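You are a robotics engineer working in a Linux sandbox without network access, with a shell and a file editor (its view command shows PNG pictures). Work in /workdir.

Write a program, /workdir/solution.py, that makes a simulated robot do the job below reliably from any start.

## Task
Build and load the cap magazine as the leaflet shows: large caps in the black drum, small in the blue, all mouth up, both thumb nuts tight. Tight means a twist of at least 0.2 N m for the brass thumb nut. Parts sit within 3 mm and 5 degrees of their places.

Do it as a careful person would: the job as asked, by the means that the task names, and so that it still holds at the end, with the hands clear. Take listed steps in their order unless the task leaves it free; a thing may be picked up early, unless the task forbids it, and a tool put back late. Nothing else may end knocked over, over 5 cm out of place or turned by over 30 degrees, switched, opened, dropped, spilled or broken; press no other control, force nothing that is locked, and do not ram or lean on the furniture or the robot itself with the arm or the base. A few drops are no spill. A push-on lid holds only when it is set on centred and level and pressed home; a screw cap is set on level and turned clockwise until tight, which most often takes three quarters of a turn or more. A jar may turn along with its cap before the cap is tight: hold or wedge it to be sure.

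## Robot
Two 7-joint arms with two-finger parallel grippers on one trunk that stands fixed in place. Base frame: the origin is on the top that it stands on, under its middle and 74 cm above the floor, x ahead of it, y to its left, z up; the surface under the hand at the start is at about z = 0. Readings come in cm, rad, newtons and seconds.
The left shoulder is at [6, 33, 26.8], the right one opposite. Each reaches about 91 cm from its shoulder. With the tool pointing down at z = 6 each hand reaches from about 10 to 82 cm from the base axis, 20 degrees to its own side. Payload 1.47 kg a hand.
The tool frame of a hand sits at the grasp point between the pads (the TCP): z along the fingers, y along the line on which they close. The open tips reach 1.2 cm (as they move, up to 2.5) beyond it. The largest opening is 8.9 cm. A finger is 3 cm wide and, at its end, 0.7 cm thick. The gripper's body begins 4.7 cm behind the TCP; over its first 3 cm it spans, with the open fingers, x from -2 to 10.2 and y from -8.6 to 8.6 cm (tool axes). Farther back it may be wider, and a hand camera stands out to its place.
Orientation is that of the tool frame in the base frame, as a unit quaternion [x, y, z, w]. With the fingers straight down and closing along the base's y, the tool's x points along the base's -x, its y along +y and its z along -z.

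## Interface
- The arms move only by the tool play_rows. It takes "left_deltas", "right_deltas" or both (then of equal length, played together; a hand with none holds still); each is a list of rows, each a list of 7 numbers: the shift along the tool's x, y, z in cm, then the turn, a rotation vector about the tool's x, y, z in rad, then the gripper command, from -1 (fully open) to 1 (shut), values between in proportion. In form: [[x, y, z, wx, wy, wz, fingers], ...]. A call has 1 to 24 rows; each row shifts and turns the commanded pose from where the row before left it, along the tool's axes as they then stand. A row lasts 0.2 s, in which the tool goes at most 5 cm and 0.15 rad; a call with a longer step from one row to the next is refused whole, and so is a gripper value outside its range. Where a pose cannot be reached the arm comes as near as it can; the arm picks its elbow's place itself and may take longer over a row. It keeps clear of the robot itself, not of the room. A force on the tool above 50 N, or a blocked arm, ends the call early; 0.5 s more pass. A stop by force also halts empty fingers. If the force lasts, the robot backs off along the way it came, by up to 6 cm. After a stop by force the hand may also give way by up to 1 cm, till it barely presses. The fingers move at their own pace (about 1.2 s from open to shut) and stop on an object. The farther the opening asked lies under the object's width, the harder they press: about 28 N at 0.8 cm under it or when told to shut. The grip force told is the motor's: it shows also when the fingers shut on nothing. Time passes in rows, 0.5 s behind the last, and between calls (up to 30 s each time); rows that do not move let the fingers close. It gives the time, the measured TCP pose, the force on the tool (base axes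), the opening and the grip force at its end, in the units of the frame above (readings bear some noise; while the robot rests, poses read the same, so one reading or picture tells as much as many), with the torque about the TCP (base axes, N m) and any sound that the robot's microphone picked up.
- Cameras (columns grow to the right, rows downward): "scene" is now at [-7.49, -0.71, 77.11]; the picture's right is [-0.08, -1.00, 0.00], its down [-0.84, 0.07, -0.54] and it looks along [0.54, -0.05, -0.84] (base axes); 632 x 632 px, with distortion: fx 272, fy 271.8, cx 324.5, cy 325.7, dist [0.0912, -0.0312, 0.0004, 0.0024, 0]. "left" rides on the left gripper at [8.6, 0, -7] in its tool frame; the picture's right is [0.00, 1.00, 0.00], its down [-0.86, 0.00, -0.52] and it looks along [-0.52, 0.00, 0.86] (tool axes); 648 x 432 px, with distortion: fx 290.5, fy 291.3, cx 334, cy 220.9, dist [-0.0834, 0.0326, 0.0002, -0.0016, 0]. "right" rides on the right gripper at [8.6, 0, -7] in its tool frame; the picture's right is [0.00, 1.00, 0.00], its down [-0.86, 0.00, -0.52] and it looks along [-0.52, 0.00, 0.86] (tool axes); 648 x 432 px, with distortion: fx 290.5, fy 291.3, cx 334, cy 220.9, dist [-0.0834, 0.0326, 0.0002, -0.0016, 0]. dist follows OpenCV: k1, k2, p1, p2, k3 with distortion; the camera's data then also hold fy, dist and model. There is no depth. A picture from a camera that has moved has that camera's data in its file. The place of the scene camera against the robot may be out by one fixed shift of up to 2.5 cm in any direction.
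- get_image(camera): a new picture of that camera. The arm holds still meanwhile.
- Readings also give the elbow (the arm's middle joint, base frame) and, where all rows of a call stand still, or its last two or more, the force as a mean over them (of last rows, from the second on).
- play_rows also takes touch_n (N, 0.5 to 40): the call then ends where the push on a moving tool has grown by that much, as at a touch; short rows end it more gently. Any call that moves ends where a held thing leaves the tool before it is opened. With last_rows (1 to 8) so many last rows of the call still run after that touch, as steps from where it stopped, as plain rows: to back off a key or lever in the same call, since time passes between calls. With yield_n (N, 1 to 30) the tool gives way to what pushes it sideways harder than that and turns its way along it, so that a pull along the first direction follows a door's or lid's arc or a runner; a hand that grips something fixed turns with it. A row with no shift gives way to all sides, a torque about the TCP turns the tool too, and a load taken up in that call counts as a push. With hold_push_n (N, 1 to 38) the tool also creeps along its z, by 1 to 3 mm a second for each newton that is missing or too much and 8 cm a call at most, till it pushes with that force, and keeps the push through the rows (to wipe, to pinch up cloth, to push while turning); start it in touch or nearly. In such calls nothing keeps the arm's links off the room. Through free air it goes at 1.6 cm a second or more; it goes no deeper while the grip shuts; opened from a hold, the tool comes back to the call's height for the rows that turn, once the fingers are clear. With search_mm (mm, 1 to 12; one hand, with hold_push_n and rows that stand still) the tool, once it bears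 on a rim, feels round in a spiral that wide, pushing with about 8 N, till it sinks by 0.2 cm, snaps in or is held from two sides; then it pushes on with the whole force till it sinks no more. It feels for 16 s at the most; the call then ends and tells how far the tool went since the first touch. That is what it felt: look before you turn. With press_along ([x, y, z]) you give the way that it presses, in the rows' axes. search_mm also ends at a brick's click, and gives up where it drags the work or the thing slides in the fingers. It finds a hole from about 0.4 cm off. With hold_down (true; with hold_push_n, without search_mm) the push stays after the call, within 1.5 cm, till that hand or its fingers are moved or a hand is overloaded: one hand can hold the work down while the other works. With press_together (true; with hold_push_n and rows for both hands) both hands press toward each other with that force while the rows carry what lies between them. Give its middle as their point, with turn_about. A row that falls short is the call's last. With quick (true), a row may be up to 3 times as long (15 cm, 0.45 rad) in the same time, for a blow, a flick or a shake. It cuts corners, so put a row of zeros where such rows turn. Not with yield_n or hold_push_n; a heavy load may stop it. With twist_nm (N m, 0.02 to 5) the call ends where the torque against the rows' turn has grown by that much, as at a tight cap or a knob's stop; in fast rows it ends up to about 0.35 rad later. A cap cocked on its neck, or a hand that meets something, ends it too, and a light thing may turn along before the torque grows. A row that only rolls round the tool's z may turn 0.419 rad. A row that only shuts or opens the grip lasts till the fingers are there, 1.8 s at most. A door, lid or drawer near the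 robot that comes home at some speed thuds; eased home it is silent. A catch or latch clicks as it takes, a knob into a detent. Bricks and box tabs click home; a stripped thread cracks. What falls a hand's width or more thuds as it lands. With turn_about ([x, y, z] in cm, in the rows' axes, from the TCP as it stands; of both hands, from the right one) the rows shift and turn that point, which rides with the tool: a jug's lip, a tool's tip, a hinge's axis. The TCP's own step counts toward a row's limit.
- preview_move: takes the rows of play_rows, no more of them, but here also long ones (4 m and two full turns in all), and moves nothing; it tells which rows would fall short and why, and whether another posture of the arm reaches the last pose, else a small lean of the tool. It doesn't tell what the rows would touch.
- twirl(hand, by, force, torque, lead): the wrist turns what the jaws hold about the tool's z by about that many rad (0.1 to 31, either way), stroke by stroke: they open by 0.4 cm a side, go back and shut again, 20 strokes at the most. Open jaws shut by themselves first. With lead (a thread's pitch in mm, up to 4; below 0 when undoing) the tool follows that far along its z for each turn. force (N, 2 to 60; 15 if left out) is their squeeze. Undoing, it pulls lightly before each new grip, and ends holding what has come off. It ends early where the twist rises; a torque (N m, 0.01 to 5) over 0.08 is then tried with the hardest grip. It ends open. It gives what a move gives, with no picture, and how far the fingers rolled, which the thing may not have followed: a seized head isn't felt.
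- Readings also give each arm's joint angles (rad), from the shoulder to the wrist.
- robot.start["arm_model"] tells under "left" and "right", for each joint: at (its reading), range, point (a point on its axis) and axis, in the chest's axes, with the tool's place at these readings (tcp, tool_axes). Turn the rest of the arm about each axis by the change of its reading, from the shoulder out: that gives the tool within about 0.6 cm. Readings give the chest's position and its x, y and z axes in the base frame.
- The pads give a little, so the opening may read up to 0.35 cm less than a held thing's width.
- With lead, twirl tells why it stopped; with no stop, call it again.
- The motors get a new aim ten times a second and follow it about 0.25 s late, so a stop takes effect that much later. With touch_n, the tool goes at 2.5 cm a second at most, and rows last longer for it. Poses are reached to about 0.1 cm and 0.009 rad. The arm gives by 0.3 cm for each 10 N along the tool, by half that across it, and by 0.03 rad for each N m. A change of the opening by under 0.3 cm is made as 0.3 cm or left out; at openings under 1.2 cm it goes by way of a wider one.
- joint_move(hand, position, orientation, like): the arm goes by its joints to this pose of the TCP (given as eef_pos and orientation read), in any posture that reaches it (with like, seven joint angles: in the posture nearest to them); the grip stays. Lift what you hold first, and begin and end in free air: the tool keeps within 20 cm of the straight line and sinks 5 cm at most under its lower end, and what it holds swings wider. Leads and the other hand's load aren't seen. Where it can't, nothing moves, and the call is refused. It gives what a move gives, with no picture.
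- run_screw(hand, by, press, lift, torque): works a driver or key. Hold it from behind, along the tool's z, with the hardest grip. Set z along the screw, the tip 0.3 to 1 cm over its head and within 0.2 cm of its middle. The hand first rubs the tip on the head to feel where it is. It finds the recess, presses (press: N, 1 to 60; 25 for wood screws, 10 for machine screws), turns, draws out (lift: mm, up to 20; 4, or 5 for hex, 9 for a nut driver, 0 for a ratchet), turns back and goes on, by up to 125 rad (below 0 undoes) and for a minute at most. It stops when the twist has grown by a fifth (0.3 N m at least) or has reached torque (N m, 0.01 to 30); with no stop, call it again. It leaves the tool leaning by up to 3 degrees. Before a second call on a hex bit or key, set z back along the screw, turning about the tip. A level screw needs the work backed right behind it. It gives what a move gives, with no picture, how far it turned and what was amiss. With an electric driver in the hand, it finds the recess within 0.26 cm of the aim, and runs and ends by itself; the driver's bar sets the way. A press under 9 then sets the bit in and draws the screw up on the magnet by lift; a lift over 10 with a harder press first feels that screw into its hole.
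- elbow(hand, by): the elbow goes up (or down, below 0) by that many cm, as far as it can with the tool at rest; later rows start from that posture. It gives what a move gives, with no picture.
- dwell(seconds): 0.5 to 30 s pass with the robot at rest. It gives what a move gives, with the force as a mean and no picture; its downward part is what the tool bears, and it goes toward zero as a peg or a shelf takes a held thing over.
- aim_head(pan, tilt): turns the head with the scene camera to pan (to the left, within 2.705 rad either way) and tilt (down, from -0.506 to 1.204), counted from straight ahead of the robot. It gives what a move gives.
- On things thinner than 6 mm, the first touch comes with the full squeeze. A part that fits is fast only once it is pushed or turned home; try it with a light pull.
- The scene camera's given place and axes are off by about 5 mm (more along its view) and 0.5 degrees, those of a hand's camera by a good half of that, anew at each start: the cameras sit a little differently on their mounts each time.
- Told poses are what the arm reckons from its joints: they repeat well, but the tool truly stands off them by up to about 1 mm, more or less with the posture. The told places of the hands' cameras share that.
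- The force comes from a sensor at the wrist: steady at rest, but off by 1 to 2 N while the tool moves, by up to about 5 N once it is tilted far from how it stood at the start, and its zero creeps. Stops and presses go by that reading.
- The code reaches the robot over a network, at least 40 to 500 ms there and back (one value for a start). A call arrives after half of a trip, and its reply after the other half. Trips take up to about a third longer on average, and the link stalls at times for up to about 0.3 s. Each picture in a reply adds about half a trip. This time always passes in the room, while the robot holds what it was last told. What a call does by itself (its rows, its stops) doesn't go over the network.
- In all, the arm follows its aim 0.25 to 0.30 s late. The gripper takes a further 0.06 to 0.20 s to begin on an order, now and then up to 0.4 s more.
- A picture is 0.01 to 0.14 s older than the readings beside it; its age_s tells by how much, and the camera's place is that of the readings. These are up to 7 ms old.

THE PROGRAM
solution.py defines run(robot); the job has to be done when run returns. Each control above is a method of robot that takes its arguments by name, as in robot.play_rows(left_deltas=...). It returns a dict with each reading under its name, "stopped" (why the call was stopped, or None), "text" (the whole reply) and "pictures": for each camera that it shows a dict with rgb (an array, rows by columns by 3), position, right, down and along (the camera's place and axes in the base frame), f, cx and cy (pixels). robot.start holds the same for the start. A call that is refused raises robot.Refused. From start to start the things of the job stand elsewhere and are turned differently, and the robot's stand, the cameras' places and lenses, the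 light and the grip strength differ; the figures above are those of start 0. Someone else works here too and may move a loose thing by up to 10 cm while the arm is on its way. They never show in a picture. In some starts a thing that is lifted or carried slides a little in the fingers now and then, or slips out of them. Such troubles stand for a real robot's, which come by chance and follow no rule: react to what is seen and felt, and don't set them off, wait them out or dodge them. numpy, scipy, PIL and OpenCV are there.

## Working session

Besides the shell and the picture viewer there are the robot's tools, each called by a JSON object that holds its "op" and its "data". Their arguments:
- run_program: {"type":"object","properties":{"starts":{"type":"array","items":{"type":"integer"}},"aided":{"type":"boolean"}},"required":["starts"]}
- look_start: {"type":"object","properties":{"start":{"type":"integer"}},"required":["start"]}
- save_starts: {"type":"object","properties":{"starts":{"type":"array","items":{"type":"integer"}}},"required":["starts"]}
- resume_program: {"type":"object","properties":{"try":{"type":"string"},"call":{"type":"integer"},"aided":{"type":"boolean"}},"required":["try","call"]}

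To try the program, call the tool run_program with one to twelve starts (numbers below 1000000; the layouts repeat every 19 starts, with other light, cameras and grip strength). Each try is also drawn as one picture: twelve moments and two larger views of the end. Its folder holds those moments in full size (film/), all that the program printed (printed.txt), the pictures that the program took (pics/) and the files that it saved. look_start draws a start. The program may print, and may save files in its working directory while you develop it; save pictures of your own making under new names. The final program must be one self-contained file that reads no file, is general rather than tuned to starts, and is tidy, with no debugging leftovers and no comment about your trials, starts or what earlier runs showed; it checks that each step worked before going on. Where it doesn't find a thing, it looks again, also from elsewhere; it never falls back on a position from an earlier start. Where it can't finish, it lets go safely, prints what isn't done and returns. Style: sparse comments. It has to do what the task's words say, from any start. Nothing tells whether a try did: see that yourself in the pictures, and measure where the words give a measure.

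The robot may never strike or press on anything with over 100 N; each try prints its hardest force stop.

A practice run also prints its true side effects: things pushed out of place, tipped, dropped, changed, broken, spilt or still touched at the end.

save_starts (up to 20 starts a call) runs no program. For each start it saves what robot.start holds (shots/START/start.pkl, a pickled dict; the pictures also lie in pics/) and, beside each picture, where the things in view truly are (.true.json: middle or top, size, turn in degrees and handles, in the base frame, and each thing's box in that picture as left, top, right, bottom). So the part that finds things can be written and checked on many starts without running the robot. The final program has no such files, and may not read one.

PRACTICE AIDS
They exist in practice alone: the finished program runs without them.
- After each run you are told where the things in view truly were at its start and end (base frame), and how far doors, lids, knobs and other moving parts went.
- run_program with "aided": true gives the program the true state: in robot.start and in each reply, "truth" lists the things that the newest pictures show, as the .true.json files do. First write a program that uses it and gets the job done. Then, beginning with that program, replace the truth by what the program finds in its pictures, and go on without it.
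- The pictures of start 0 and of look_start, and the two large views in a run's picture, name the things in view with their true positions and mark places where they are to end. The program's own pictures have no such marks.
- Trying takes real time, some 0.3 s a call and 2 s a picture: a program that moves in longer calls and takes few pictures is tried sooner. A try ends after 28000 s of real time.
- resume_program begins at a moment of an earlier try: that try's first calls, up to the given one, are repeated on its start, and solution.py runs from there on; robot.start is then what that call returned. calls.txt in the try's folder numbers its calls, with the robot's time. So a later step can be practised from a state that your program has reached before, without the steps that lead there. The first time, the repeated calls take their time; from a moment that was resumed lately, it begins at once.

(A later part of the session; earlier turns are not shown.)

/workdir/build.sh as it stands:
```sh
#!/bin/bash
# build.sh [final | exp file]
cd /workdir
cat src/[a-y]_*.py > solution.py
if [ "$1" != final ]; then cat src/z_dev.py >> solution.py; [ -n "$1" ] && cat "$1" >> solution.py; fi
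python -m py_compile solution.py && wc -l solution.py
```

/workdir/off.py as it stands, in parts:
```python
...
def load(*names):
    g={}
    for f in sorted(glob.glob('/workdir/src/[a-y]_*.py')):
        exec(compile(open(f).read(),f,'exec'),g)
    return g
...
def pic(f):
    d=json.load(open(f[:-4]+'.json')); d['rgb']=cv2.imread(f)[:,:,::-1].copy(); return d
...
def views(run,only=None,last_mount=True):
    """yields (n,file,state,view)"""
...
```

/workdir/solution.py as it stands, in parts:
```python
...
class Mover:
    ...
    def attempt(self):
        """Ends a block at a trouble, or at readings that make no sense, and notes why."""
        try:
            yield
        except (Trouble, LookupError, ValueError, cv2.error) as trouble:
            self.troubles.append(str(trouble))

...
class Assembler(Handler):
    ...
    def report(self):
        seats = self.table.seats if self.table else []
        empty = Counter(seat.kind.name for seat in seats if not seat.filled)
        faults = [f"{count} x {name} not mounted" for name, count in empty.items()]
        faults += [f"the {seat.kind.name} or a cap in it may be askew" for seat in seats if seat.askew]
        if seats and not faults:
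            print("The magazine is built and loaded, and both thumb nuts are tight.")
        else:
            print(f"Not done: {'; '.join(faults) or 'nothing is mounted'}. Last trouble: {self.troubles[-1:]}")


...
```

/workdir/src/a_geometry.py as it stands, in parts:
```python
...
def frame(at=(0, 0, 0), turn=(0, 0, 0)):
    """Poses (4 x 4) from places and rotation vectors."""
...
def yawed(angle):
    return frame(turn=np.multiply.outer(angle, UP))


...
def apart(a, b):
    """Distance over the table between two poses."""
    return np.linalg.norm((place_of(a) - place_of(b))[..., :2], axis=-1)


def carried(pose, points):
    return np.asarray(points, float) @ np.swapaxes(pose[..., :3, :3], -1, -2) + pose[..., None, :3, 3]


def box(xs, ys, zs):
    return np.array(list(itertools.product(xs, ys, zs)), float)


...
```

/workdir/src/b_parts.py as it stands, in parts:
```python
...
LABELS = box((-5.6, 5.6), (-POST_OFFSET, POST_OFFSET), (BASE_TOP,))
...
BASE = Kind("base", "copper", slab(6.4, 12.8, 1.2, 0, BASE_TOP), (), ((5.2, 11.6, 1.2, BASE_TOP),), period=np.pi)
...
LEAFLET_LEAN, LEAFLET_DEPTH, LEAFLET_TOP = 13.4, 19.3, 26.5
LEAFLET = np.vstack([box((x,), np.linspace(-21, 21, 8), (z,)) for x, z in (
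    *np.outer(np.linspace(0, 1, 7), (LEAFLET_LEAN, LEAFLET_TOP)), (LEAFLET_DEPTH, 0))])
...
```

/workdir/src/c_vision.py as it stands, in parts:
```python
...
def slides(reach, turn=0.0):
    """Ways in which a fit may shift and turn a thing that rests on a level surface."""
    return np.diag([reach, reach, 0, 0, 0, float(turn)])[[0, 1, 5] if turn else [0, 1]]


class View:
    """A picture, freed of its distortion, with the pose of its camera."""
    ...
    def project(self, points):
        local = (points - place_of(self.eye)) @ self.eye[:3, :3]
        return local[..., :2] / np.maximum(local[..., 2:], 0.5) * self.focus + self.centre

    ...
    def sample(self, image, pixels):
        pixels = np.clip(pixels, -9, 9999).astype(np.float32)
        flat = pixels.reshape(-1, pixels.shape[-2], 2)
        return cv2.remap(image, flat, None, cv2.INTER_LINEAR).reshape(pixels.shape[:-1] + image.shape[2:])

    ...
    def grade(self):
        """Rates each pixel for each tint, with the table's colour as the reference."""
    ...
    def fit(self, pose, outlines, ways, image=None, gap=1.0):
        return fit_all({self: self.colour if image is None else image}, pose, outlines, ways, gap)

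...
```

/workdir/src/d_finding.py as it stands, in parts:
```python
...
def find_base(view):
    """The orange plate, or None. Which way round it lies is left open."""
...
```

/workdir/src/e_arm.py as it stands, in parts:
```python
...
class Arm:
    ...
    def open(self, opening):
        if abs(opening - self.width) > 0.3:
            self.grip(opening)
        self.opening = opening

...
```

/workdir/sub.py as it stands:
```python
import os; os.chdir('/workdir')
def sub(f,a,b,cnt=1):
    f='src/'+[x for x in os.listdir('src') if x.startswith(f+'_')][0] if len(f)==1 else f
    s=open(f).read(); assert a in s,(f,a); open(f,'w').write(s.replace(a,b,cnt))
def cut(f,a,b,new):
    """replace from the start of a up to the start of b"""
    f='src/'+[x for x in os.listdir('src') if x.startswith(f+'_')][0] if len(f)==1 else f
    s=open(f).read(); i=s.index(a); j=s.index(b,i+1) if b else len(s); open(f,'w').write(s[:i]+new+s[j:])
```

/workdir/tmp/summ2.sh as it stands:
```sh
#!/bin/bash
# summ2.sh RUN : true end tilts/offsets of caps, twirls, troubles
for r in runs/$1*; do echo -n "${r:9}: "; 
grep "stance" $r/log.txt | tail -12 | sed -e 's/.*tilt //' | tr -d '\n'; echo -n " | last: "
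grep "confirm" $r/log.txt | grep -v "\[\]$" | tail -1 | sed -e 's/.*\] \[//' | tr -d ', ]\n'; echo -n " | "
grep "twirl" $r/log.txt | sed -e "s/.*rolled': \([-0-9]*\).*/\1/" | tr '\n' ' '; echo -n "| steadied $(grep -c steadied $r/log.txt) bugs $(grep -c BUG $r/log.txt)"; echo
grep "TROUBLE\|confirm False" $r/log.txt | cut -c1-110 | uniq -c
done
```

{"op": "run_program", "data": {"starts": [212,213,214,215,216,217,218,221,222,224], "aided": true}}

```text
start 212: the program ran to its end; ended at 831 s after 336 calls; force stops 0; side effects: none; picture: runs/039_start212/film.png
truly, at the start (base frame, cm): black drum middle [44.0, 26.0, 1.3], turned 15.0 degrees; large weld cap middle [13.8, 4.8, 1.0], turned -55.0 degrees; large weld cap middle [46.3, 38.5, 1.0], turned -27.0 degrees; large weld cap middle [19.1, 29.7, 1.0], turned 9.0 degrees; large weld cap middle [35.3, 35.6, 1.0], turned 22.0 degrees; large weld cap middle [37.1, -18.2, 1.0], turned 89.0 degrees; large weld cap middle [21.8, -19.2, 1.0], turned -159.0 degrees; blue drum middle [48.2, -15.8, 1.3], turned 1.0 degrees; small weld cap middle [46.9, -30.1, 0.8], turned 89.0 degrees; small weld cap middle [22.8, -6.2, 0.8], turned -26.0 degrees; small weld cap middle [21.3, 2.7, 0.8], turned 46.0 degrees; small weld cap middle [11.3, -23.9, 0.8], turned 12.0 degrees; small weld cap middle [16.5, -3.9, 0.8], turned -38.0 degrees; small weld cap middle [39.8, -22.5, 0.8], turned 34.0 degrees; clear cover middle [47.1, 2.3, 1.6], turned -94.0 degrees; brass thumb nut middle [13.3, 0.0, 0.9], turned -3.0 degrees
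truly, at the end (base frame, cm): black drum middle [35.0, 7.6, 2.7], turned -30.0 degrees; large weld cap middle [31.9, 5.8, 2.7], turned -29.0 degrees; large weld cap middle [31.9, 9.4, 2.7], turned -77.0 degrees; large weld cap middle [35.0, 11.2, 2.7], turned -24.0 degrees; large weld cap middle [38.2, 5.8, 2.7], turned -20.0 degrees; large weld cap middle [35.0, 4.0, 2.7], turned 103.0 degrees; large weld cap middle [38.1, 9.4, 2.7], turned 115.0 degrees; blue drum middle [35.0, -3.6, 2.7], turned -31.0 degrees; small weld cap middle [31.9, -5.3, 2.7], turned 136.0 degrees; small weld cap middle [38.1, -1.8, 2.7], turned -8.0 degrees; small weld cap middle [35.1, 0.0, 2.7], turned 59.0 degrees; small weld cap middle [34.9, -7.2, 2.7], turned 25.0 degrees; small weld cap middle [38.1, -5.5, 2.7], turned -64.0 degrees; small weld cap middle [31.9, -1.7, 2.7], turned 38.0 degrees; clear cover middle [35.0, 2.1, 5.6], turned -90.0 degrees; brass thumb nut middle [35.0, -3.6, 5.5], turned -59.0 degrees
The magazine is built and loaded, and both thumb nuts are tight.
t 831.1 troubles {'scripted slip': 1}

start 213: the program ran to its end; ended at 1051 s after 478 calls; force stops 0; side effects: none; picture: runs/039_start213/film.png
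truly, at the start (base frame, cm): black drum middle [45.0, 18.3, 1.3], turned -19.0 degrees; large weld cap middle [24.9, 8.1, 1.0], turned 82.0 degrees; large weld cap middle [43.7, 27.2, 1.0], turned -145.0 degrees; large weld cap middle [17.7, 2.7, 1.0], turned 96.0 degrees; large weld cap middle [34.1, 12.0, 1.0], turned -121.0 degrees; large weld cap middle [19.8, -3.8, 1.0], turned -150.0 degrees; large weld cap middle [13.9, 3.2, 1.0], turned 95.0 degrees; blue drum middle [49.1, -24.5, 1.3], turned 65.0 degrees; small weld cap middle [24.4, -11.0, 0.8], turned 160.0 degrees; small weld cap middle [21.1, -15.4, 0.8], turned 58.0 degrees; small weld cap middle [34.4, -37.3, 0.8], turned 61.0 degrees; small weld cap middle [28.3, -15.6, 0.8], turned 97.0 degrees; small weld cap middle [7.3, -17.4, 0.8], turned 43.0 degrees; small weld cap middle [13.2, -15.8, 0.8], turned 41.0 degrees; clear cover middle [49.9, -4.0, 1.6], turned -102.0 degrees; brass thumb nut middle [25.5, -1.4, 0.9], turned 58.0 degrees
truly, at the end (base frame, cm): black drum middle [35.0, 2.6, 2.7], turned -31.0 degrees; large weld cap middle [31.9, 0.8, 2.7], turned 69.0 degrees; large weld cap middle [31.9, 4.4, 2.7], turned -113.0 degrees; large weld cap middle [38.1, 4.4, 2.7], turned 98.0 degrees; large weld cap middle [38.1, 0.8, 2.7], turned -72.0 degrees; large weld cap middle [34.9, -1.0, 2.7], turned -166.0 degrees; large weld cap middle [35.1, 6.3, 2.7], turned 150.0 degrees; blue drum middle [35.0, -8.6, 2.7], turned 89.0 degrees; small weld cap middle [35.0, -5.0, 2.7], turned 157.0 degrees; small weld cap middle [38.1, -6.9, 2.7], turned 60.0 degrees; small weld cap middle [38.1, -10.4, 2.8], turned 108.0 degrees; small weld cap middle [35.0, -12.2, 2.7], turned 122.0 degrees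; clear cover middle [35.0, -3.0, 5.6], turned -90.0 degrees; brass thumb nut middle [35.0, 2.6, 5.5], turned 34.0 degrees; brass thumb nut middle [35.0, -8.6, 5.5], turned 158.0 degrees
The magazine is built and loaded, and both thumb nuts are tight.
t 1051.0 troubles {'scripted slip': 3}

start 214: the program ran to its end; ended at 1109 s after 484 calls; force stops 0; side effects: none; picture: runs/039_start214/film.png
truly, at the start (base frame, cm): black drum middle [49.6, 14.7, 1.3], turned 93.0 degrees; large weld cap middle [36.3, 16.1, 1.0], turned 28.0 degrees; large weld cap middle [33.0, 28.7, 1.0], turned -63.0 degrees; large weld cap middle [26.5, 1.4, 1.0], turned -176.0 degrees; large weld cap middle [29.7, 32.8, 1.0], turned 15.0 degrees; large weld cap middle [23.9, -13.2, 1.0], turned 81.0 degrees; large weld cap middle [18.3, -4.2, 1.0], turned -144.0 degrees; blue drum middle [52.7, -27.1, 1.3], turned 104.0 degrees; small weld cap middle [22.8, 6.2, 0.8], turned 137.0 degrees; small weld cap middle [14.8, -16.2, 0.8], turned -42.0 degrees; small weld cap middle [20.6, -11.4, 0.8], turned 52.0 degrees; small weld cap middle [21.5, -22.1, 0.8], turned -112.0 degrees; small weld cap middle [19.0, -26.0, 0.8], turned 160.0 degrees; small weld cap middle [13.3, -5.9, 0.8], turned 20.0 degrees; clear cover middle [50.5, -4.1, 1.6], turned -79.0 degrees; brass thumb nut middle [37.3, 37.3, 0.9], turned -74.0 degrees
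truly, at the end (base frame, cm): black drum middle [35.0, 2.6, 2.7], turned 90.0 degrees; large weld cap middle [31.9, 0.8, 2.7], turned 27.0 degrees; large weld cap middle [31.9, 4.4, 2.7], turned -88.0 degrees; large weld cap middle [38.2, 0.8, 2.7], turned 133.0 degrees; large weld cap middle [35.0, 6.2, 2.7], turned -14.0 degrees; large weld cap middle [35.0, -1.0, 2.7], turned 52.0 degrees; large weld cap middle [38.1, 4.4, 2.7], turned -162.0 degrees; blue drum middle [35.0, -8.6, 2.7], turned 150.0 degrees; small weld cap middle [35.1, -5.0, 2.7], turned 108.0 degrees; small weld cap middle [31.9, -10.4, 2.7], turned -70.0 degrees; small weld cap middle [38.2, -6.8, 2.7], turned 31.0 degrees; small weld cap middle [31.9, -6.8, 2.7], turned -118.0 degrees; small weld cap middle [35.1, -12.2, 2.7], turned -178.0 degrees; small weld cap middle [38.1, -10.4, 2.7], turned -4.0 degrees; clear cover middle [35.0, -3.0, 5.6], turned -90.0 degrees; brass thumb nut middle [35.0, -8.6, 5.5], turned -157.0 degrees
The magazine is built and loaded, and both thumb nuts are tight.
t 1109.1 troubles {'scripted slip': 2}

start 215: the program ran to its end; ended at 1416 s after 611 calls; force stops 0; side effects: none; picture: runs/039_start215/film.png
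truly, at the start (base frame, cm): black drum middle [47.2, 15.5, 1.3], turned -76.0 degrees; large weld cap middle [27.1, 4.7, 1.0], turned 58.0 degrees; large weld cap middle [35.8, 27.0, 1.0], turned -6.0 degrees; large weld cap middle [41.7, 7.0, 1.0], turned 76.0 degrees; large weld cap middle [23.6, -11.1, 1.0], turned 39.0 degrees; large weld cap middle [43.4, -0.3, 1.0], turned 91.0 degrees; blue drum middle [44.4, -30.7, 1.3], turned 161.0 degrees; small weld cap middle [42.5, -22.0, 0.8], turned 162.0 degrees; small weld cap middle [48.8, -42.4, 0.8], turned -29.0 degrees; clear cover middle [51.7, -8.5, 1.6], turned -94.0 degrees; brass thumb nut middle [26.3, -18.5, 0.9], turned 46.0 degrees; brass thumb nut middle [17.1, -0.8, 0.9], turned 67.0 degrees; small cap holder middle [28.5, -30.5, 0.7], turned -90.0 degrees; large cap holder middle [28.5, 14.5, 0.8], turned -90.0 degrees; leaflet middle [71.1, -6.8, 13.3], turned -91.0 degrees
truly, at the end (base frame, cm): black drum middle [35.0, -2.4, 2.7], turned -91.0 degrees; large weld cap middle [31.8, -4.2, 2.7], turned 71.0 degrees; large weld cap middle [35.1, 1.2, 2.7], turned -128.0 degrees; large weld cap middle [38.2, -0.6, 2.7], turned -18.0 degrees; large weld cap middle [32.0, -0.6, 2.7], turned 29.0 degrees; large weld cap middle [35.0, -6.0, 2.7], turned 30.0 degrees; large weld cap middle [38.1, -4.2, 2.7], turned 44.0 degrees; blue drum middle [35.0, -13.6, 2.7], turned -150.0 degrees; small weld cap middle [31.9, -15.3, 2.7], turned -101.0 degrees; small weld cap middle [38.1, -11.8, 2.7], turned 30.0 degrees; small weld cap middle [31.8, -11.8, 2.7], turned -54.0 degrees; small weld cap middle [35.0, -17.2, 2.7], turned -153.0 degrees; small weld cap middle [38.1, -15.4, 2.7], turned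 -2.0 degrees; small weld cap middle [35.0, -10.0, 2.7], turned -80.0 degrees; clear cover middle [35.0, -8.0, 5.6], turned -90.0 degrees; brass thumb nut middle [35.0, -13.6, 5.5], turned 32.0 degrees
The magazine is built and loaded, and both thumb nuts are tight.
t 1415.7 troubles {'scripted slip': 8, 'the thumb nut is not where it was': 1}

start 216: the program ran to its end; ended at 949 s after 419 calls; force stops 0; side effects: none; picture: runs/039_start216/film.png
truly, at the start (base frame, cm): black drum middle [48.6, 27.3, 1.3], turned -38.0 degrees; large weld cap middle [37.7, 29.2, 1.0], turned -156.0 degrees; large weld cap middle [36.9, 38.9, 1.0], turned -158.0 degrees; large weld cap middle [20.0, -6.8, 1.0], turned 152.0 degrees; large weld cap middle [21.5, 8.5, 1.0], turned 68.0 degrees; large weld cap middle [16.0, 10.7, 1.0], turned 86.0 degrees; blue drum middle [48.5, -11.3, 1.3], turned -171.0 degrees; small weld cap middle [15.8, -22.4, 0.8], turned 166.0 degrees; small weld cap middle [33.9, 20.8, 0.8], turned 151.0 degrees; small weld cap middle [43.8, -25.9, 0.8], turned -123.0 degrees; clear cover middle [49.2, 7.5, 1.6], turned -90.0 degrees; brass thumb nut middle [23.2, 14.0, 0.9], turned 124.0 degrees; brass thumb nut middle [26.8, 1.9, 0.9], turned -123.0 degrees; leaflet middle [68.3, 10.9, 13.3], turned -86.0 degrees; small cap holder middle [28.5, -15.5, 0.7], turned -90.0 degrees; large cap holder middle [28.5, 29.5, 0.8], turned -90.0 degrees
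truly, at the end (base frame, cm): black drum middle [35.0, 12.6, 2.7], turned -90.0 degrees; large weld cap middle [31.9, 10.8, 2.7], turned 161.0 degrees; large weld cap middle [31.8, 14.4, 2.7], turned 161.0 degrees; large weld cap middle [38.1, 14.5, 2.7], turned -177.0 degrees; large weld cap middle [35.0, 9.0, 2.7], turned 79.0 degrees; large weld cap middle [38.1, 10.9, 2.7], turned 113.0 degrees; large weld cap middle [34.9, 16.2, 2.7], turned 32.0 degrees; blue drum middle [35.0, 1.4, 2.7], turned -151.0 degrees; small weld cap middle [31.9, -0.3, 2.7], turned -149.0 degrees; small weld cap middle [38.1, -0.4, 2.7], turned 13.0 degrees; small weld cap middle [35.0, 5.0, 2.7], turned -34.0 degrees; small weld cap middle [31.9, 3.3, 2.7], turned -17.0 degrees; small weld cap middle [35.0, -2.2, 2.7], turned 121.0 degrees; small weld cap middle [38.2, 3.2, 2.7], turned -111.0 degrees; clear cover middle [35.0, 7.1, 5.6], turned -90.0 degrees; brass thumb nut middle [35.0, 1.4, 5.5], turned -113.0 degrees
The magazine is built and loaded, and both thumb nuts are tight.
t 949.1 troubles {'scripted slip': 3}

start 217: the program ran to its end; ended at 1267 s after 490 calls; force stops 0; side effects: none; picture: runs/039_start217/film.png
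truly, at the start (base frame, cm): black drum middle [29.5, 19.1, 1.3], turned 121.0 degrees; large weld cap middle [44.6, -10.7, 1.0], turned -9.0 degrees; large weld cap middle [44.6, 11.2, 1.0], turned 166.0 degrees; large weld cap middle [58.1, -17.4, 1.0], turned 80.0 degrees; large weld cap middle [52.9, -12.6, 1.0], turned -16.0 degrees; large weld cap middle [41.2, 5.2, 1.0], turned -168.0 degrees; large weld cap middle [31.7, -22.2, 1.0], turned -127.0 degrees; blue drum middle [80.1, 10.0, 1.3], turned -159.0 degrees; small weld cap middle [51.6, -7.3, 0.8], turned -94.0 degrees; small weld cap middle [76.6, -20.3, 0.8], turned -81.0 degrees; small weld cap middle [66.1, -11.9, 0.8], turned -3.0 degrees; small weld cap middle [71.3, -14.1, 0.8], turned 52.0 degrees; small weld cap middle [73.8, -21.3, 0.8], turned 0.0 degrees; small weld cap middle [60.9, -13.6, 0.8], turned 10.0 degrees; clear cover middle [59.0, 12.3, 1.6], turned -4.0 degrees; brass thumb nut middle [66.1, -18.6, 0.9], turned -38.0 degrees
truly, at the end (base frame, cm): black drum middle [52.4, 0.0, 2.7], turned 120.0 degrees; large weld cap middle [54.2, 3.1, 2.7], turned 5.0 degrees; large weld cap middle [54.2, -3.1, 2.7], turned 152.0 degrees; large weld cap middle [50.6, 3.0, 2.7], turned 74.0 degrees; large weld cap middle [56.0, 0.0, 2.7], turned -16.0 degrees; large weld cap middle [50.6, -3.1, 2.7], turned -164.0 degrees; large weld cap middle [48.8, 0.0, 2.7], turned -101.0 degrees; blue drum middle [63.6, 0.0, 2.7], turned -120.0 degrees; small weld cap middle [67.2, 0.0, 2.7], turned -28.0 degrees; small weld cap middle [65.4, -3.2, 2.7], turned -100.0 degrees; small weld cap middle [61.8, 3.1, 2.7], turned 8.0 degrees; small weld cap middle [61.8, -3.1, 2.7], turned 63.0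 degrees; small weld cap middle [65.4, 3.0, 2.7], turned 34.0 degrees; small weld cap middle [60.0, 0.0, 2.7], turned 8.0 degrees; clear cover middle [58.0, 0.0, 5.6], turned 0.0 degrees; brass thumb nut middle [52.4, 0.0, 5.5], turned -22.0 degrees
The magazine is built and loaded, and both thumb nuts are tight.
t 1266.8 troubles {'scripted slip': 4}

start 218: the program ran to its end; ended at 1485 s after 688 calls; force stops 0; side effects: none; picture: runs/039_start218/film.png
truly, at the start (base frame, cm): black drum middle [70.1, -7.3, 1.3], turned -122.0 degrees; large weld cap middle [64.1, -18.8, 1.0], turned -112.0 degrees; large weld cap middle [51.5, 23.6, 1.0], turned 19.0 degrees; large weld cap middle [83.4, 8.4, 1.0], turned 86.0 degrees; large weld cap middle [63.2, 8.9, 1.0], turned 108.0 degrees; large weld cap middle [58.8, 14.2, 1.0], turned -89.0 degrees; blue drum middle [25.7, -15.0, 1.3], turned 77.0 degrees; small weld cap middle [66.2, 17.5, 0.8], turned -98.0 degrees; small weld cap middle [44.4, 8.4, 0.8], turned -47.0 degrees; small weld cap middle [39.5, 15.6, 0.8], turned 152.0 degrees; small weld cap middle [47.8, 8.6, 0.8], turned 41.0 degrees; small weld cap middle [16.7, 0.8, 0.8], turned -76.0 degrees; clear cover middle [46.2, -12.6, 1.6], turned -9.0 degrees; brass thumb nut middle [33.0, 28.2, 0.9], turned 62.0 degrees; brass thumb nut middle [20.9, 21.8, 0.9], turned -170.0 degrees; leaflet middle [44.3, -34.8, 13.3], turned -176.0 degrees
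truly, at the end (base frame, cm): black drum middle [57.6, 0.0, 2.7], turned -121.0 degrees; large weld cap middle [59.4, 3.1, 2.7], turned 150.0 degrees; large weld cap middle [55.8, 3.1, 2.7], turned -80.0 degrees; large weld cap middle [59.3, -3.2, 2.7], turned -10.0 degrees; large weld cap middle [61.2, -0.1, 2.7], turned 120.0 degrees; large weld cap middle [55.7, -3.1, 2.7], turned 72.0 degrees; large weld cap middle [54.0, 0.0, 2.7], turned -92.0 degrees; blue drum middle [46.4, 0.0, 2.7], turned 59.0 degrees; small weld cap middle [44.5, -3.0, 2.7], turned -127.0 degrees; small weld cap middle [44.7, 3.1, 2.7], turned 57.0 degrees; small weld cap middle [48.2, -3.1, 2.7], turned -16.0 degrees; small weld cap middle [48.2, 3.1, 2.7], turned 92.0 degrees; small weld cap middle [50.0, 0.0, 2.7], turned 41.0 degrees; small weld cap middle [42.8, 0.1, 2.7], turned -2.0 degrees; clear cover middle [52.0, 0.0, 5.6], turned 0.0 degrees; brass thumb nut middle [57.6, 0.0, 5.5], turned 117.0 degrees
The magazine is built and loaded, and both thumb nuts are tight.
t 1485.1 troubles {'scripted slip': 6}

start 221: the program ran to its end; ended at 872 s after 354 calls; force stops 0; side effects: none; picture: runs/039_start221/film.png
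truly, at the start (base frame, cm): black drum middle [18.6, 2.7, 1.3], turned -165.0 degrees; large weld cap middle [36.5, 17.0, 1.0], turned 145.0 degrees; large weld cap middle [33.9, 20.4, 1.0], turned -92.0 degrees; large weld cap middle [41.4, 14.0, 1.0], turned -40.0 degrees; large weld cap middle [0.5, 12.3, 1.0], turned -100.0 degrees; large weld cap middle [6.7, 10.6, 1.0], turned 108.0 degrees; large weld cap middle [24.2, 29.9, 1.0], turned -32.0 degrees; blue drum middle [36.3, -22.0, 1.3], turned -83.0 degrees; small weld cap middle [17.9, -13.5, 0.8], turned 100.0 degrees; small weld cap middle [45.5, -25.2, 0.8], turned -6.0 degrees; small weld cap middle [2.6, -24.5, 0.8], turned 125.0 degrees; clear cover middle [42.9, -0.5, 1.6], turned -97.0 degrees; brass thumb nut middle [12.6, -7.7, 0.9], turned -63.0 degrees; brass thumb nut middle [35.1, -33.8, 0.9], turned 121.0 degrees; large cap holder middle [23.5, 19.5, 0.8], turned -90.0 degrees; leaflet middle [61.3, -12.7, 13.3], turned -90.0 degrees
truly, at the end (base frame, cm): black drum middle [30.0, 2.6, 2.7], turned -149.0 degrees; large weld cap middle [33.1, 0.8, 2.7], turned 140.0 degrees; large weld cap middle [26.9, 0.7, 2.7], turned -106.0 degrees; large weld cap middle [30.1, -1.0, 2.7], turned -36.0 degrees; large weld cap middle [29.9, 6.2, 2.7], turned -14.0 degrees; large weld cap middle [26.8, 4.3, 2.7], turned 74.0 degrees; large weld cap middle [33.1, 4.4, 2.7], turned -14.0 degrees; blue drum middle [30.0, -8.6, 2.7], turned -29.0 degrees; small weld cap middle [33.1, -6.8, 2.7], turned -59.0 degrees; small weld cap middle [26.9, -6.9, 2.7], turned 144.0 degrees; small weld cap middle [33.2, -10.4, 2.7], turned -58.0 degrees; small weld cap middle [27.0, -10.5, 2.7], turned -26.0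 degrees; clear cover middle [30.0, -3.0, 5.6], turned -90.0 degrees; brass thumb nut middle [30.0, -8.6, 5.5], turned -111.0 degrees; brass thumb nut middle [30.0, 2.6, 5.5], turned 157.0 degrees
The magazine is built and loaded, and both thumb nuts are tight.
t 871.5 troubles {'there is no free way': 1, 'scripted slip': 1}

start 222: the program ran to its end; ended at 1070 s after 456 calls; force stops 0; side effects: none; picture: runs/039_start222/film.png
truly, at the start (base frame, cm): black drum middle [71.5, -15.4, 1.3], turned -26.0 degrees; large weld cap middle [75.5, 21.6, 1.0], turned 26.0 degrees; large weld cap middle [81.7, -0.9, 1.0], turned 142.0 degrees; large weld cap middle [83.3, 20.4, 1.0], turned -82.0 degrees; large weld cap middle [62.4, 12.9, 1.0], turned -169.0 degrees; large weld cap middle [71.5, -0.7, 1.0], turned -151.0 degrees; large weld cap middle [61.2, 20.0, 1.0], turned -9.0 degrees; blue drum middle [29.0, 24.9, 1.3], turned -88.0 degrees; small weld cap middle [45.0, 10.6, 0.8], turned 56.0 degrees; small weld cap middle [18.9, 6.3, 0.8], turned 48.0 degrees; small weld cap middle [41.1, 10.8, 0.8], turned -49.0 degrees; small weld cap middle [62.0, 7.1, 0.8], turned -126.0 degrees; small weld cap middle [36.4, -16.2, 0.8], turned 11.0 degrees; small weld cap middle [45.1, 16.0, 0.8], turned -175.0 degrees; clear cover middle [52.2, -16.4, 1.6], turned 178.0 degrees; brass thumb nut middle [67.6, 18.8, 0.9], turned 22.0 degrees
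truly, at the end (base frame, cm): black drum middle [57.6, 0.0, 2.7], turned 0.0 degrees; large weld cap middle [61.3, -0.1, 2.7], turned 8.0 degrees; large weld cap middle [59.5, 3.0, 2.7], turned -156.0 degrees; large weld cap middle [59.4, -3.1, 2.7], turned -148.0 degrees; large weld cap middle [54.0, 0.0, 2.7], turned -171.0 degrees; large weld cap middle [55.8, -3.2, 2.7], turned -134.0 degrees; large weld cap middle [55.9, 3.1, 2.7], turned 24.0 degrees; blue drum middle [46.4, 0.0, 2.7], turned -120.0 degrees; small weld cap middle [50.0, -0.1, 2.7], turned 38.0 degrees; small weld cap middle [44.6, 3.1, 2.7], turned 80.0 degrees; small weld cap middle [48.3, -3.2, 2.7], turned -52.0 degrees; small weld cap middle [42.8, -0.1, 2.7], turned -65.0 degrees; small weld cap middle [48.2, 3.1, 2.7], turned 30.0 degrees; small weld cap middle [44.6, -3.2, 2.7], turned 180.0 degrees; clear cover middle [52.0, 0.0, 5.6], turned 180.0 degrees; brass thumb nut middle [46.4, 0.0, 5.5], turned -27.0 degrees
The magazine is built and loaded, and both thumb nuts are tight.
t 1069.5 troubles {'scripted slip': 3, 'slip': 2}

start 224: the program ran to its end; ended at 846 s after 358 calls; force stops 0; side effects: none; picture: runs/039_start224/film.png
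truly, at the start (base frame, cm): black drum middle [45.1, 22.5, 1.3], turned 141.0 degrees; large weld cap middle [29.2, 32.1, 1.0], turned 118.0 degrees; large weld cap middle [22.8, 7.1, 1.0], turned -164.0 degrees; large weld cap middle [15.7, 28.5, 1.0], turned -122.0 degrees; large weld cap middle [5.8, 12.2, 1.0], turned -101.0 degrees; large weld cap middle [18.3, 3.9, 1.0], turned 95.0 degrees; large weld cap middle [10.6, -3.6, 1.0], turned 159.0 degrees; blue drum middle [46.1, -32.2, 1.3], turned -157.0 degrees; small weld cap middle [11.4, -15.6, 0.8], turned 89.0 degrees; small weld cap middle [35.8, -19.1, 0.8], turned -72.0 degrees; small weld cap middle [10.1, -25.0, 0.8], turned -92.0 degrees; small weld cap middle [36.8, -34.0, 0.8], turned 152.0 degrees; small weld cap middle [16.5, -25.9, 0.8], turned 84.0 degrees; small weld cap middle [15.5, -16.9, 0.8], turned -109.0 degrees; clear cover middle [43.9, -4.3, 1.6], turned -76.0 degrees; brass thumb nut middle [21.0, -13.0, 0.9], turned -31.0 degrees
truly, at the end (base frame, cm): black drum middle [30.0, 2.6, 2.7], turned 149.0 degrees; large weld cap middle [33.1, 0.8, 2.7], turned 118.0 degrees; large weld cap middle [30.0, 6.2, 2.7], turned 107.0 degrees; large weld cap middle [26.9, 4.5, 2.7], turned -135.0 degrees; large weld cap middle [33.1, 4.4, 2.7], turned -59.0 degrees; large weld cap middle [29.9, -1.0, 2.7], turned 135.0 degrees; large weld cap middle [26.8, 0.9, 2.7], turned 157.0 degrees; blue drum middle [30.0, -8.6, 2.7], turned -90.0 degrees; small weld cap middle [33.1, -10.3, 2.7], turned 167.0 degrees; small weld cap middle [29.9, -5.0, 2.7], turned -72.0 degrees; small weld cap middle [30.0, -12.2, 2.7], turned -90.0 degrees; small weld cap middle [33.1, -6.8, 2.7], turned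 -164.0 degrees; small weld cap middle [26.8, -10.4, 2.7], turned 103.0 degrees; small weld cap middle [26.8, -6.8, 2.7], turned -141.0 degrees; clear cover middle [30.0, -3.0, 5.6], turned -90.0 degrees; brass thumb nut middle [30.0, 2.6, 5.5], turned -54.0 degrees
The magazine is built and loaded, and both thumb nuts are tight.
t 845.6 troubles {'scripted slip': 1}
```

```bash
cd /workdir; tmp/summ2.sh 039 | grep -v "scripted slip"; grep -h DROPPING runs/039*/log.txt | cut -c12-150; grep "stance" runs/039_start213/log.txt | tail -6 | cut -c1-170
```

```text
start212: 000000000000 | last: 0000000000000000 | 16 18 2 17 18 1 | steadied 0 bugs 0
start213: 030000000300 | last: 0000300000300000 | 17 18 1 17 18 1 | steadied 3 bugs 0
start214: 000200000000 | last: 0000002000000000 | 17 18 2 19 18 0 | steadied 7 bugs 0
start215: 000000000000 | last: 0000000000000000 | 19 17 20 17 | steadied 3 bugs 0
      1   TROUBLE in examine: the thumb nut is not where it was
start216: 000000000000 | last: 0000000000000000 | 19 18 0 20 18 4 | steadied 1 bugs 0
start217: 000000000000 | last: 0000000000000000 | 16 18 5 18 18 1 | steadied 4 bugs 0
start218: 000000000200 | last: 0000000020000000 | 17 18 1 18 18 1 | steadied 4 bugs 0
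start221: 000000000100 | last: 0000000000010000 | 17 18 3 16 18 2 | steadied 1 bugs 0
      1   TROUBLE in go: there is no free way
start222: 000000000000 | last: 0000000000000000 | 21 17 19 18 0 | steadied 1 bugs 0
      1   TROUBLE in go: stopped (left hand): the held thing left the tool; the commanded pose is now the measured one
      1   TROUBLE in go: stopped in row 10 (left hand): the held thing left the tool; the commanded pose is now the me
start224: 000000000000 | last: 0000000000000000 | 17 18 1 16 19 4 | steadied 1 bugs 0
cover 1 6 ODD [('clear c', [47.2, 2.4, 1.6], 0)]
black drum 5 8 ODD [('black d', [39.9, 12.1, 2.3], 12)]
large cap 2 8 ODD [('large w', [18.8, 5.5, 0.8], 90)]
cover 5 7 ODD [('large w', [38.1, 0.8, 2.7], 6), ('small w', [38.1, -10.5, 2.8], 7), ('clear c', [43.5, -3.2, 3.4], 22)]
black drum 2 8 ODD [('black d', [47.4, 12.9, 1.3], 0)]
cover 4 7 ODD [('large w', [38.2, 0.8, 2.7], 14), ('large w', [38.1, 4.4, 2.7], 14), ('small w', [38.1, -10.4, 2.8], 3), ('clear c', [44.1,
black drum 7 9 ODD [('black d', [37.1, 4.3, 2.7], 0), ('large w', [42.9, 8.3, 0.8], 90)]
blue drum 1 9 ODD [('large w', [42.9, 8.3, 0.8], 90), ('blue dr', [44.3, -30.8, 1.3], 0)]
small cap 6 11 ODD [('small w', [41.0, -17.4, 2.0], 82)]
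small cap 6 10 ODD [('small w', [45.5, 10.0, 0.6], 90), ('small w', [31.5, -12.9, 3.7], 33)]
small cap 5 8 ODD [('small w', [45.5, 10.0, 0.6], 90), ('small w', [19.3, -8.2, 0.6], 90)]
small cap 7 20 ODD [('small w', [46.6, 13.5, 0.6], 90)]
thumb nut 1 10 ODD [('brass t', [26.4, -18.6, 0.9], 0), ('brass t', [17.1, -0.8, 0.9], 0)]
thumb nut 3 5 ODD [('brass t', [30.3, -16.3, 5.5], 0)]
blue drum 1 8 ODD [('blue dr', [48.4, -10.9, 1.3], 0)]
thumb nut 6 9 ODD [('brass t', [32.3, 4.2, 5.5], 0)]
thumb nut 4 7 ODD [('brass t', [45.5, 4.2, 0.9], 180)]
black drum 3 11 ODD [('black d', [37.4, 12.5, 1.3], 0)]
blue drum 4 8 ODD [('blue dr', [74.9, 5.8, 2.1], 9)]
cover 3 6 ODD [('large w', [54.2, 3.1, 2.7], 13), ('small w', [61.8, 3.1, 2.8], 4), ('small w', [65.4, 3.1, 2.8], 15), ('clear c', [58.7, 8
thumb nut 2 9 ODD [('brass t', [66.8, -18.7, 0.9], 0)]
black drum 3 7 ODD [('black d', [69.0, -5.2, 2.1], 9)]
small cap 4 6 ODD []
small cap 7 9 ODD [('small w', [37.2, 0.1, 0.8], 33)]
cover 4 6 ODD [('small w', [44.5, -3.1, 2.8], 17), ('small w', [48.1, -3.1, 2.8], 13), ('clear c', [48.4, -9.4, 3.2], 19)]
thumb nut 3 15 ODD [('brass t', [41.7, 27.0, 0.9], 180), ('brass t', [20.9, 21.8, 0.9], 0)]
thumb nut 5 18 ODD [('brass t', [45.5, 27.5, 0.9], 180)]
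black drum 1 6 ODD [('black d', [18.4, 3.1, 1.3], 0)]
black drum 2 8 ODD [('black d', [70.0, -13.8, 1.3], 0)]
blue drum 2 11 ODD [('blue dr', [30.7, 22.9, 1.3], 0)]
cover 2 7 ODD [('clear c', [52.2, -13.5, 1.6], 0)]
black drum 1 10 ODD [('black d', [45.2, 22.2, 1.3], 0)]
  stance [35.01 -4.95  1.9 ] shift [ 0.02 -0.03] lean [-0.8  0.3] 0.9 TRUE small weld cap d=[-0.01 -0.05  0.  ] dyaw 0.0 tilt 0
  stance [38.13 -6.75  1.9 ] shift [ 0.01 -0.09] lean [ 0.5 -0.6] 0.8 TRUE small weld cap d=[-0.03 -0.15  0.  ] dyaw 0.0 tilt 0
  stance [31.9  -6.76  1.9 ] shift [0.01 0.03] lean [-0.9  0.2] 1.0 TRUE small weld cap d=[0.   0.06 0.  ] dyaw 0.0 tilt 0
  stance [ 38.14 -10.35   1.9 ] shift [ 0.01 -0.09] lean [ 2.4 -0.6] 2.5 TRUE small weld cap d=[-0.04 -0.05  0.1 ] dyaw 0.0 tilt 3
  stance [ 31.9  -10.36   1.9 ] shift [-0.03  0.03] lean [-0.3  0.1] 0.3 TRUE small weld cap d=[-0.    0.06  0.  ] dyaw 0.0 tilt 0
  stance [ 35.02 -12.15   1.9 ] shift [-0.01 -0.07] lean [ 0.3 -0.8] 0.9 TRUE small weld cap d=[-0.02 -0.05  0.  ] dyaw 0.0 tilt 0
```

```bash
cd /workdir
grep -h "  calibrate" runs/03[4-9]*/log.txt | sed -e 's/  calibrate \([0-9]*\) .*rms \(.*\)/\1 \2/' | sort -n | awk '{n[$1]++; if($2>m)m=$2} END{for(k in n) printf "%s:%s ",k,n[k]; print "max rms",m}'
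cat > tmp/mg.py <<'E'
import sys; sys.path.insert(0,'/workdir')
from off import *
import off
rows=[]
for d in sorted(glob.glob('runs/03[4-9]*')):
    fs=sorted(f for f in glob.glob(d+'/pics/*scene.png') if '/000_' not in f)
    if not fs: continue
    v=View(pic(fs[0])); v.grade(); base=find_base(v)
    S=pickle.load(open(d+'/states.pkl','rb')); last=list(S.values())[-1]
    bs=v.fit(base,[BASE.body],slides(.1),v.orange)[1]
    face=[LEAFLET[LEAFLET[:,0]<LEAFLET_LEAN/2+.1]]; sc=[]
    for bench in (base,base@yawed(np.pi)):
        sc.append(max(v.fit(bench@frame((a,b,0)),face,slides(4,.1),1-v.tints['table'],gap=1.5)[1] for a,b in itertools.product((22,28),(-8,0,8))))
    blue=np.zeros(4)
    for i,(n,f,s,w) in enumerate(views(d[5:])):
        if i>=6: break
        for index,label in enumerate(LABELS):
            px=w.project(carried(last['bench'],label+box((-.3,0,.3),np.linspace(-1,1,7),(0,)))); c=w.sample(w.colour,px)
            blue[index]+=((c[:,2]-c[:,0]>.5)*w.sample(w.open,px)).sum()
    o=np.sign(LABELS[:,1])!=np.sign(LABELS[blue.argmax(),1])
    rows.append((len(fs),bs,max(sc),min(sc),blue.max(),blue[o].max(),float(apart(base,last['bench']))))
R=np.array(rows); print(len(R)); print('scenes base leaflet wrongside blue otherblue basedist'); print(np.percentile(R,[0,5,50,95,100],axis=0)); print(np.sort(R[:,2]-R[:,3])[:6])
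E
timeout 550 python tmp/mg.py
```

```text
20:4 21:8 22:3 23:5 24:9 25:22 26:2 27:3 max rms 0.18
56
scenes base leaflet wrongside blue otherblue basedist
[[ 1.    0.63  0.43  0.07 19.    0.    0.08]
 [ 1.    0.65  0.44  0.07 40.25  0.    0.32]
 [ 1.    0.78  0.53  0.11 56.    0.    1.17]
 [ 1.    0.83  0.6   0.16 80.    0.    2.38]
 [ 1.    0.83  0.61  0.19 86.    0.    3.38]]
[0.3  0.3  0.3  0.3  0.31 0.31]
```

```bash
cd /workdir; python - <<'E'
from sub import *
sub('g','except (Trouble, LookupError, ValueError, cv2.error) as trouble:','except (Trouble, self.robot.Refused, LookupError, ValueError, cv2.error) as trouble:')
sub('j','''            print(f"Not done: {'; '.join(faults) or 'nothing is mounted'}. Last trouble: {self.troubles[-1:]}")
''','''            print(f"Not done: {'; '.join(faults) or 'nothing is mounted'}.")
            if self.troubles:
                print(f"Last trouble: {self.troubles[-1]}")
''')
E
rm -rf tmp/src_v10; cp -r src tmp/src_v10; ./build.sh final; awk 'length>120' solution.py; grep -n "open(\|pickle\|truth\|log(" solution.py | grep -v "np.log\|arm.open\|def open\|well_open"; tail -32 solution.py; md5sum solution.py
```

```text
2021 solution.py
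            for cover in self.table.like(COVER):
                cover.disturbed = False
            if self.build(seats[under_cover:]) or self.table.covered:
                break

    def withdraw(self):
        if self.active is not None:
            for step in (self.tidy, self.tidy, self.park):
                with self.attempt():
                    step()

    def report(self):
        seats = self.table.seats if self.table else []
        empty = Counter(seat.kind.name for seat in seats if not seat.filled)
        faults = [f"{count} x {name} not mounted" for name, count in empty.items()]
        faults += [f"the {seat.kind.name} or a cap in it may be askew" for seat in seats if seat.askew]
        if seats and not faults:
            print("The magazine is built and loaded, and both thumb nuts are tight.")
        else:
            print(f"Not done: {'; '.join(faults) or 'nothing is mounted'}.")
            if self.troubles:
                print(f"Last trouble: {self.troubles[-1]}")


def run(robot):
    job = Assembler(robot)
    try:
        with job.attempt():
            job.work()
    finally:
        job.withdraw()
        job.report()
ecd7986101a2426efa4e190844b8d287  solution.py
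```

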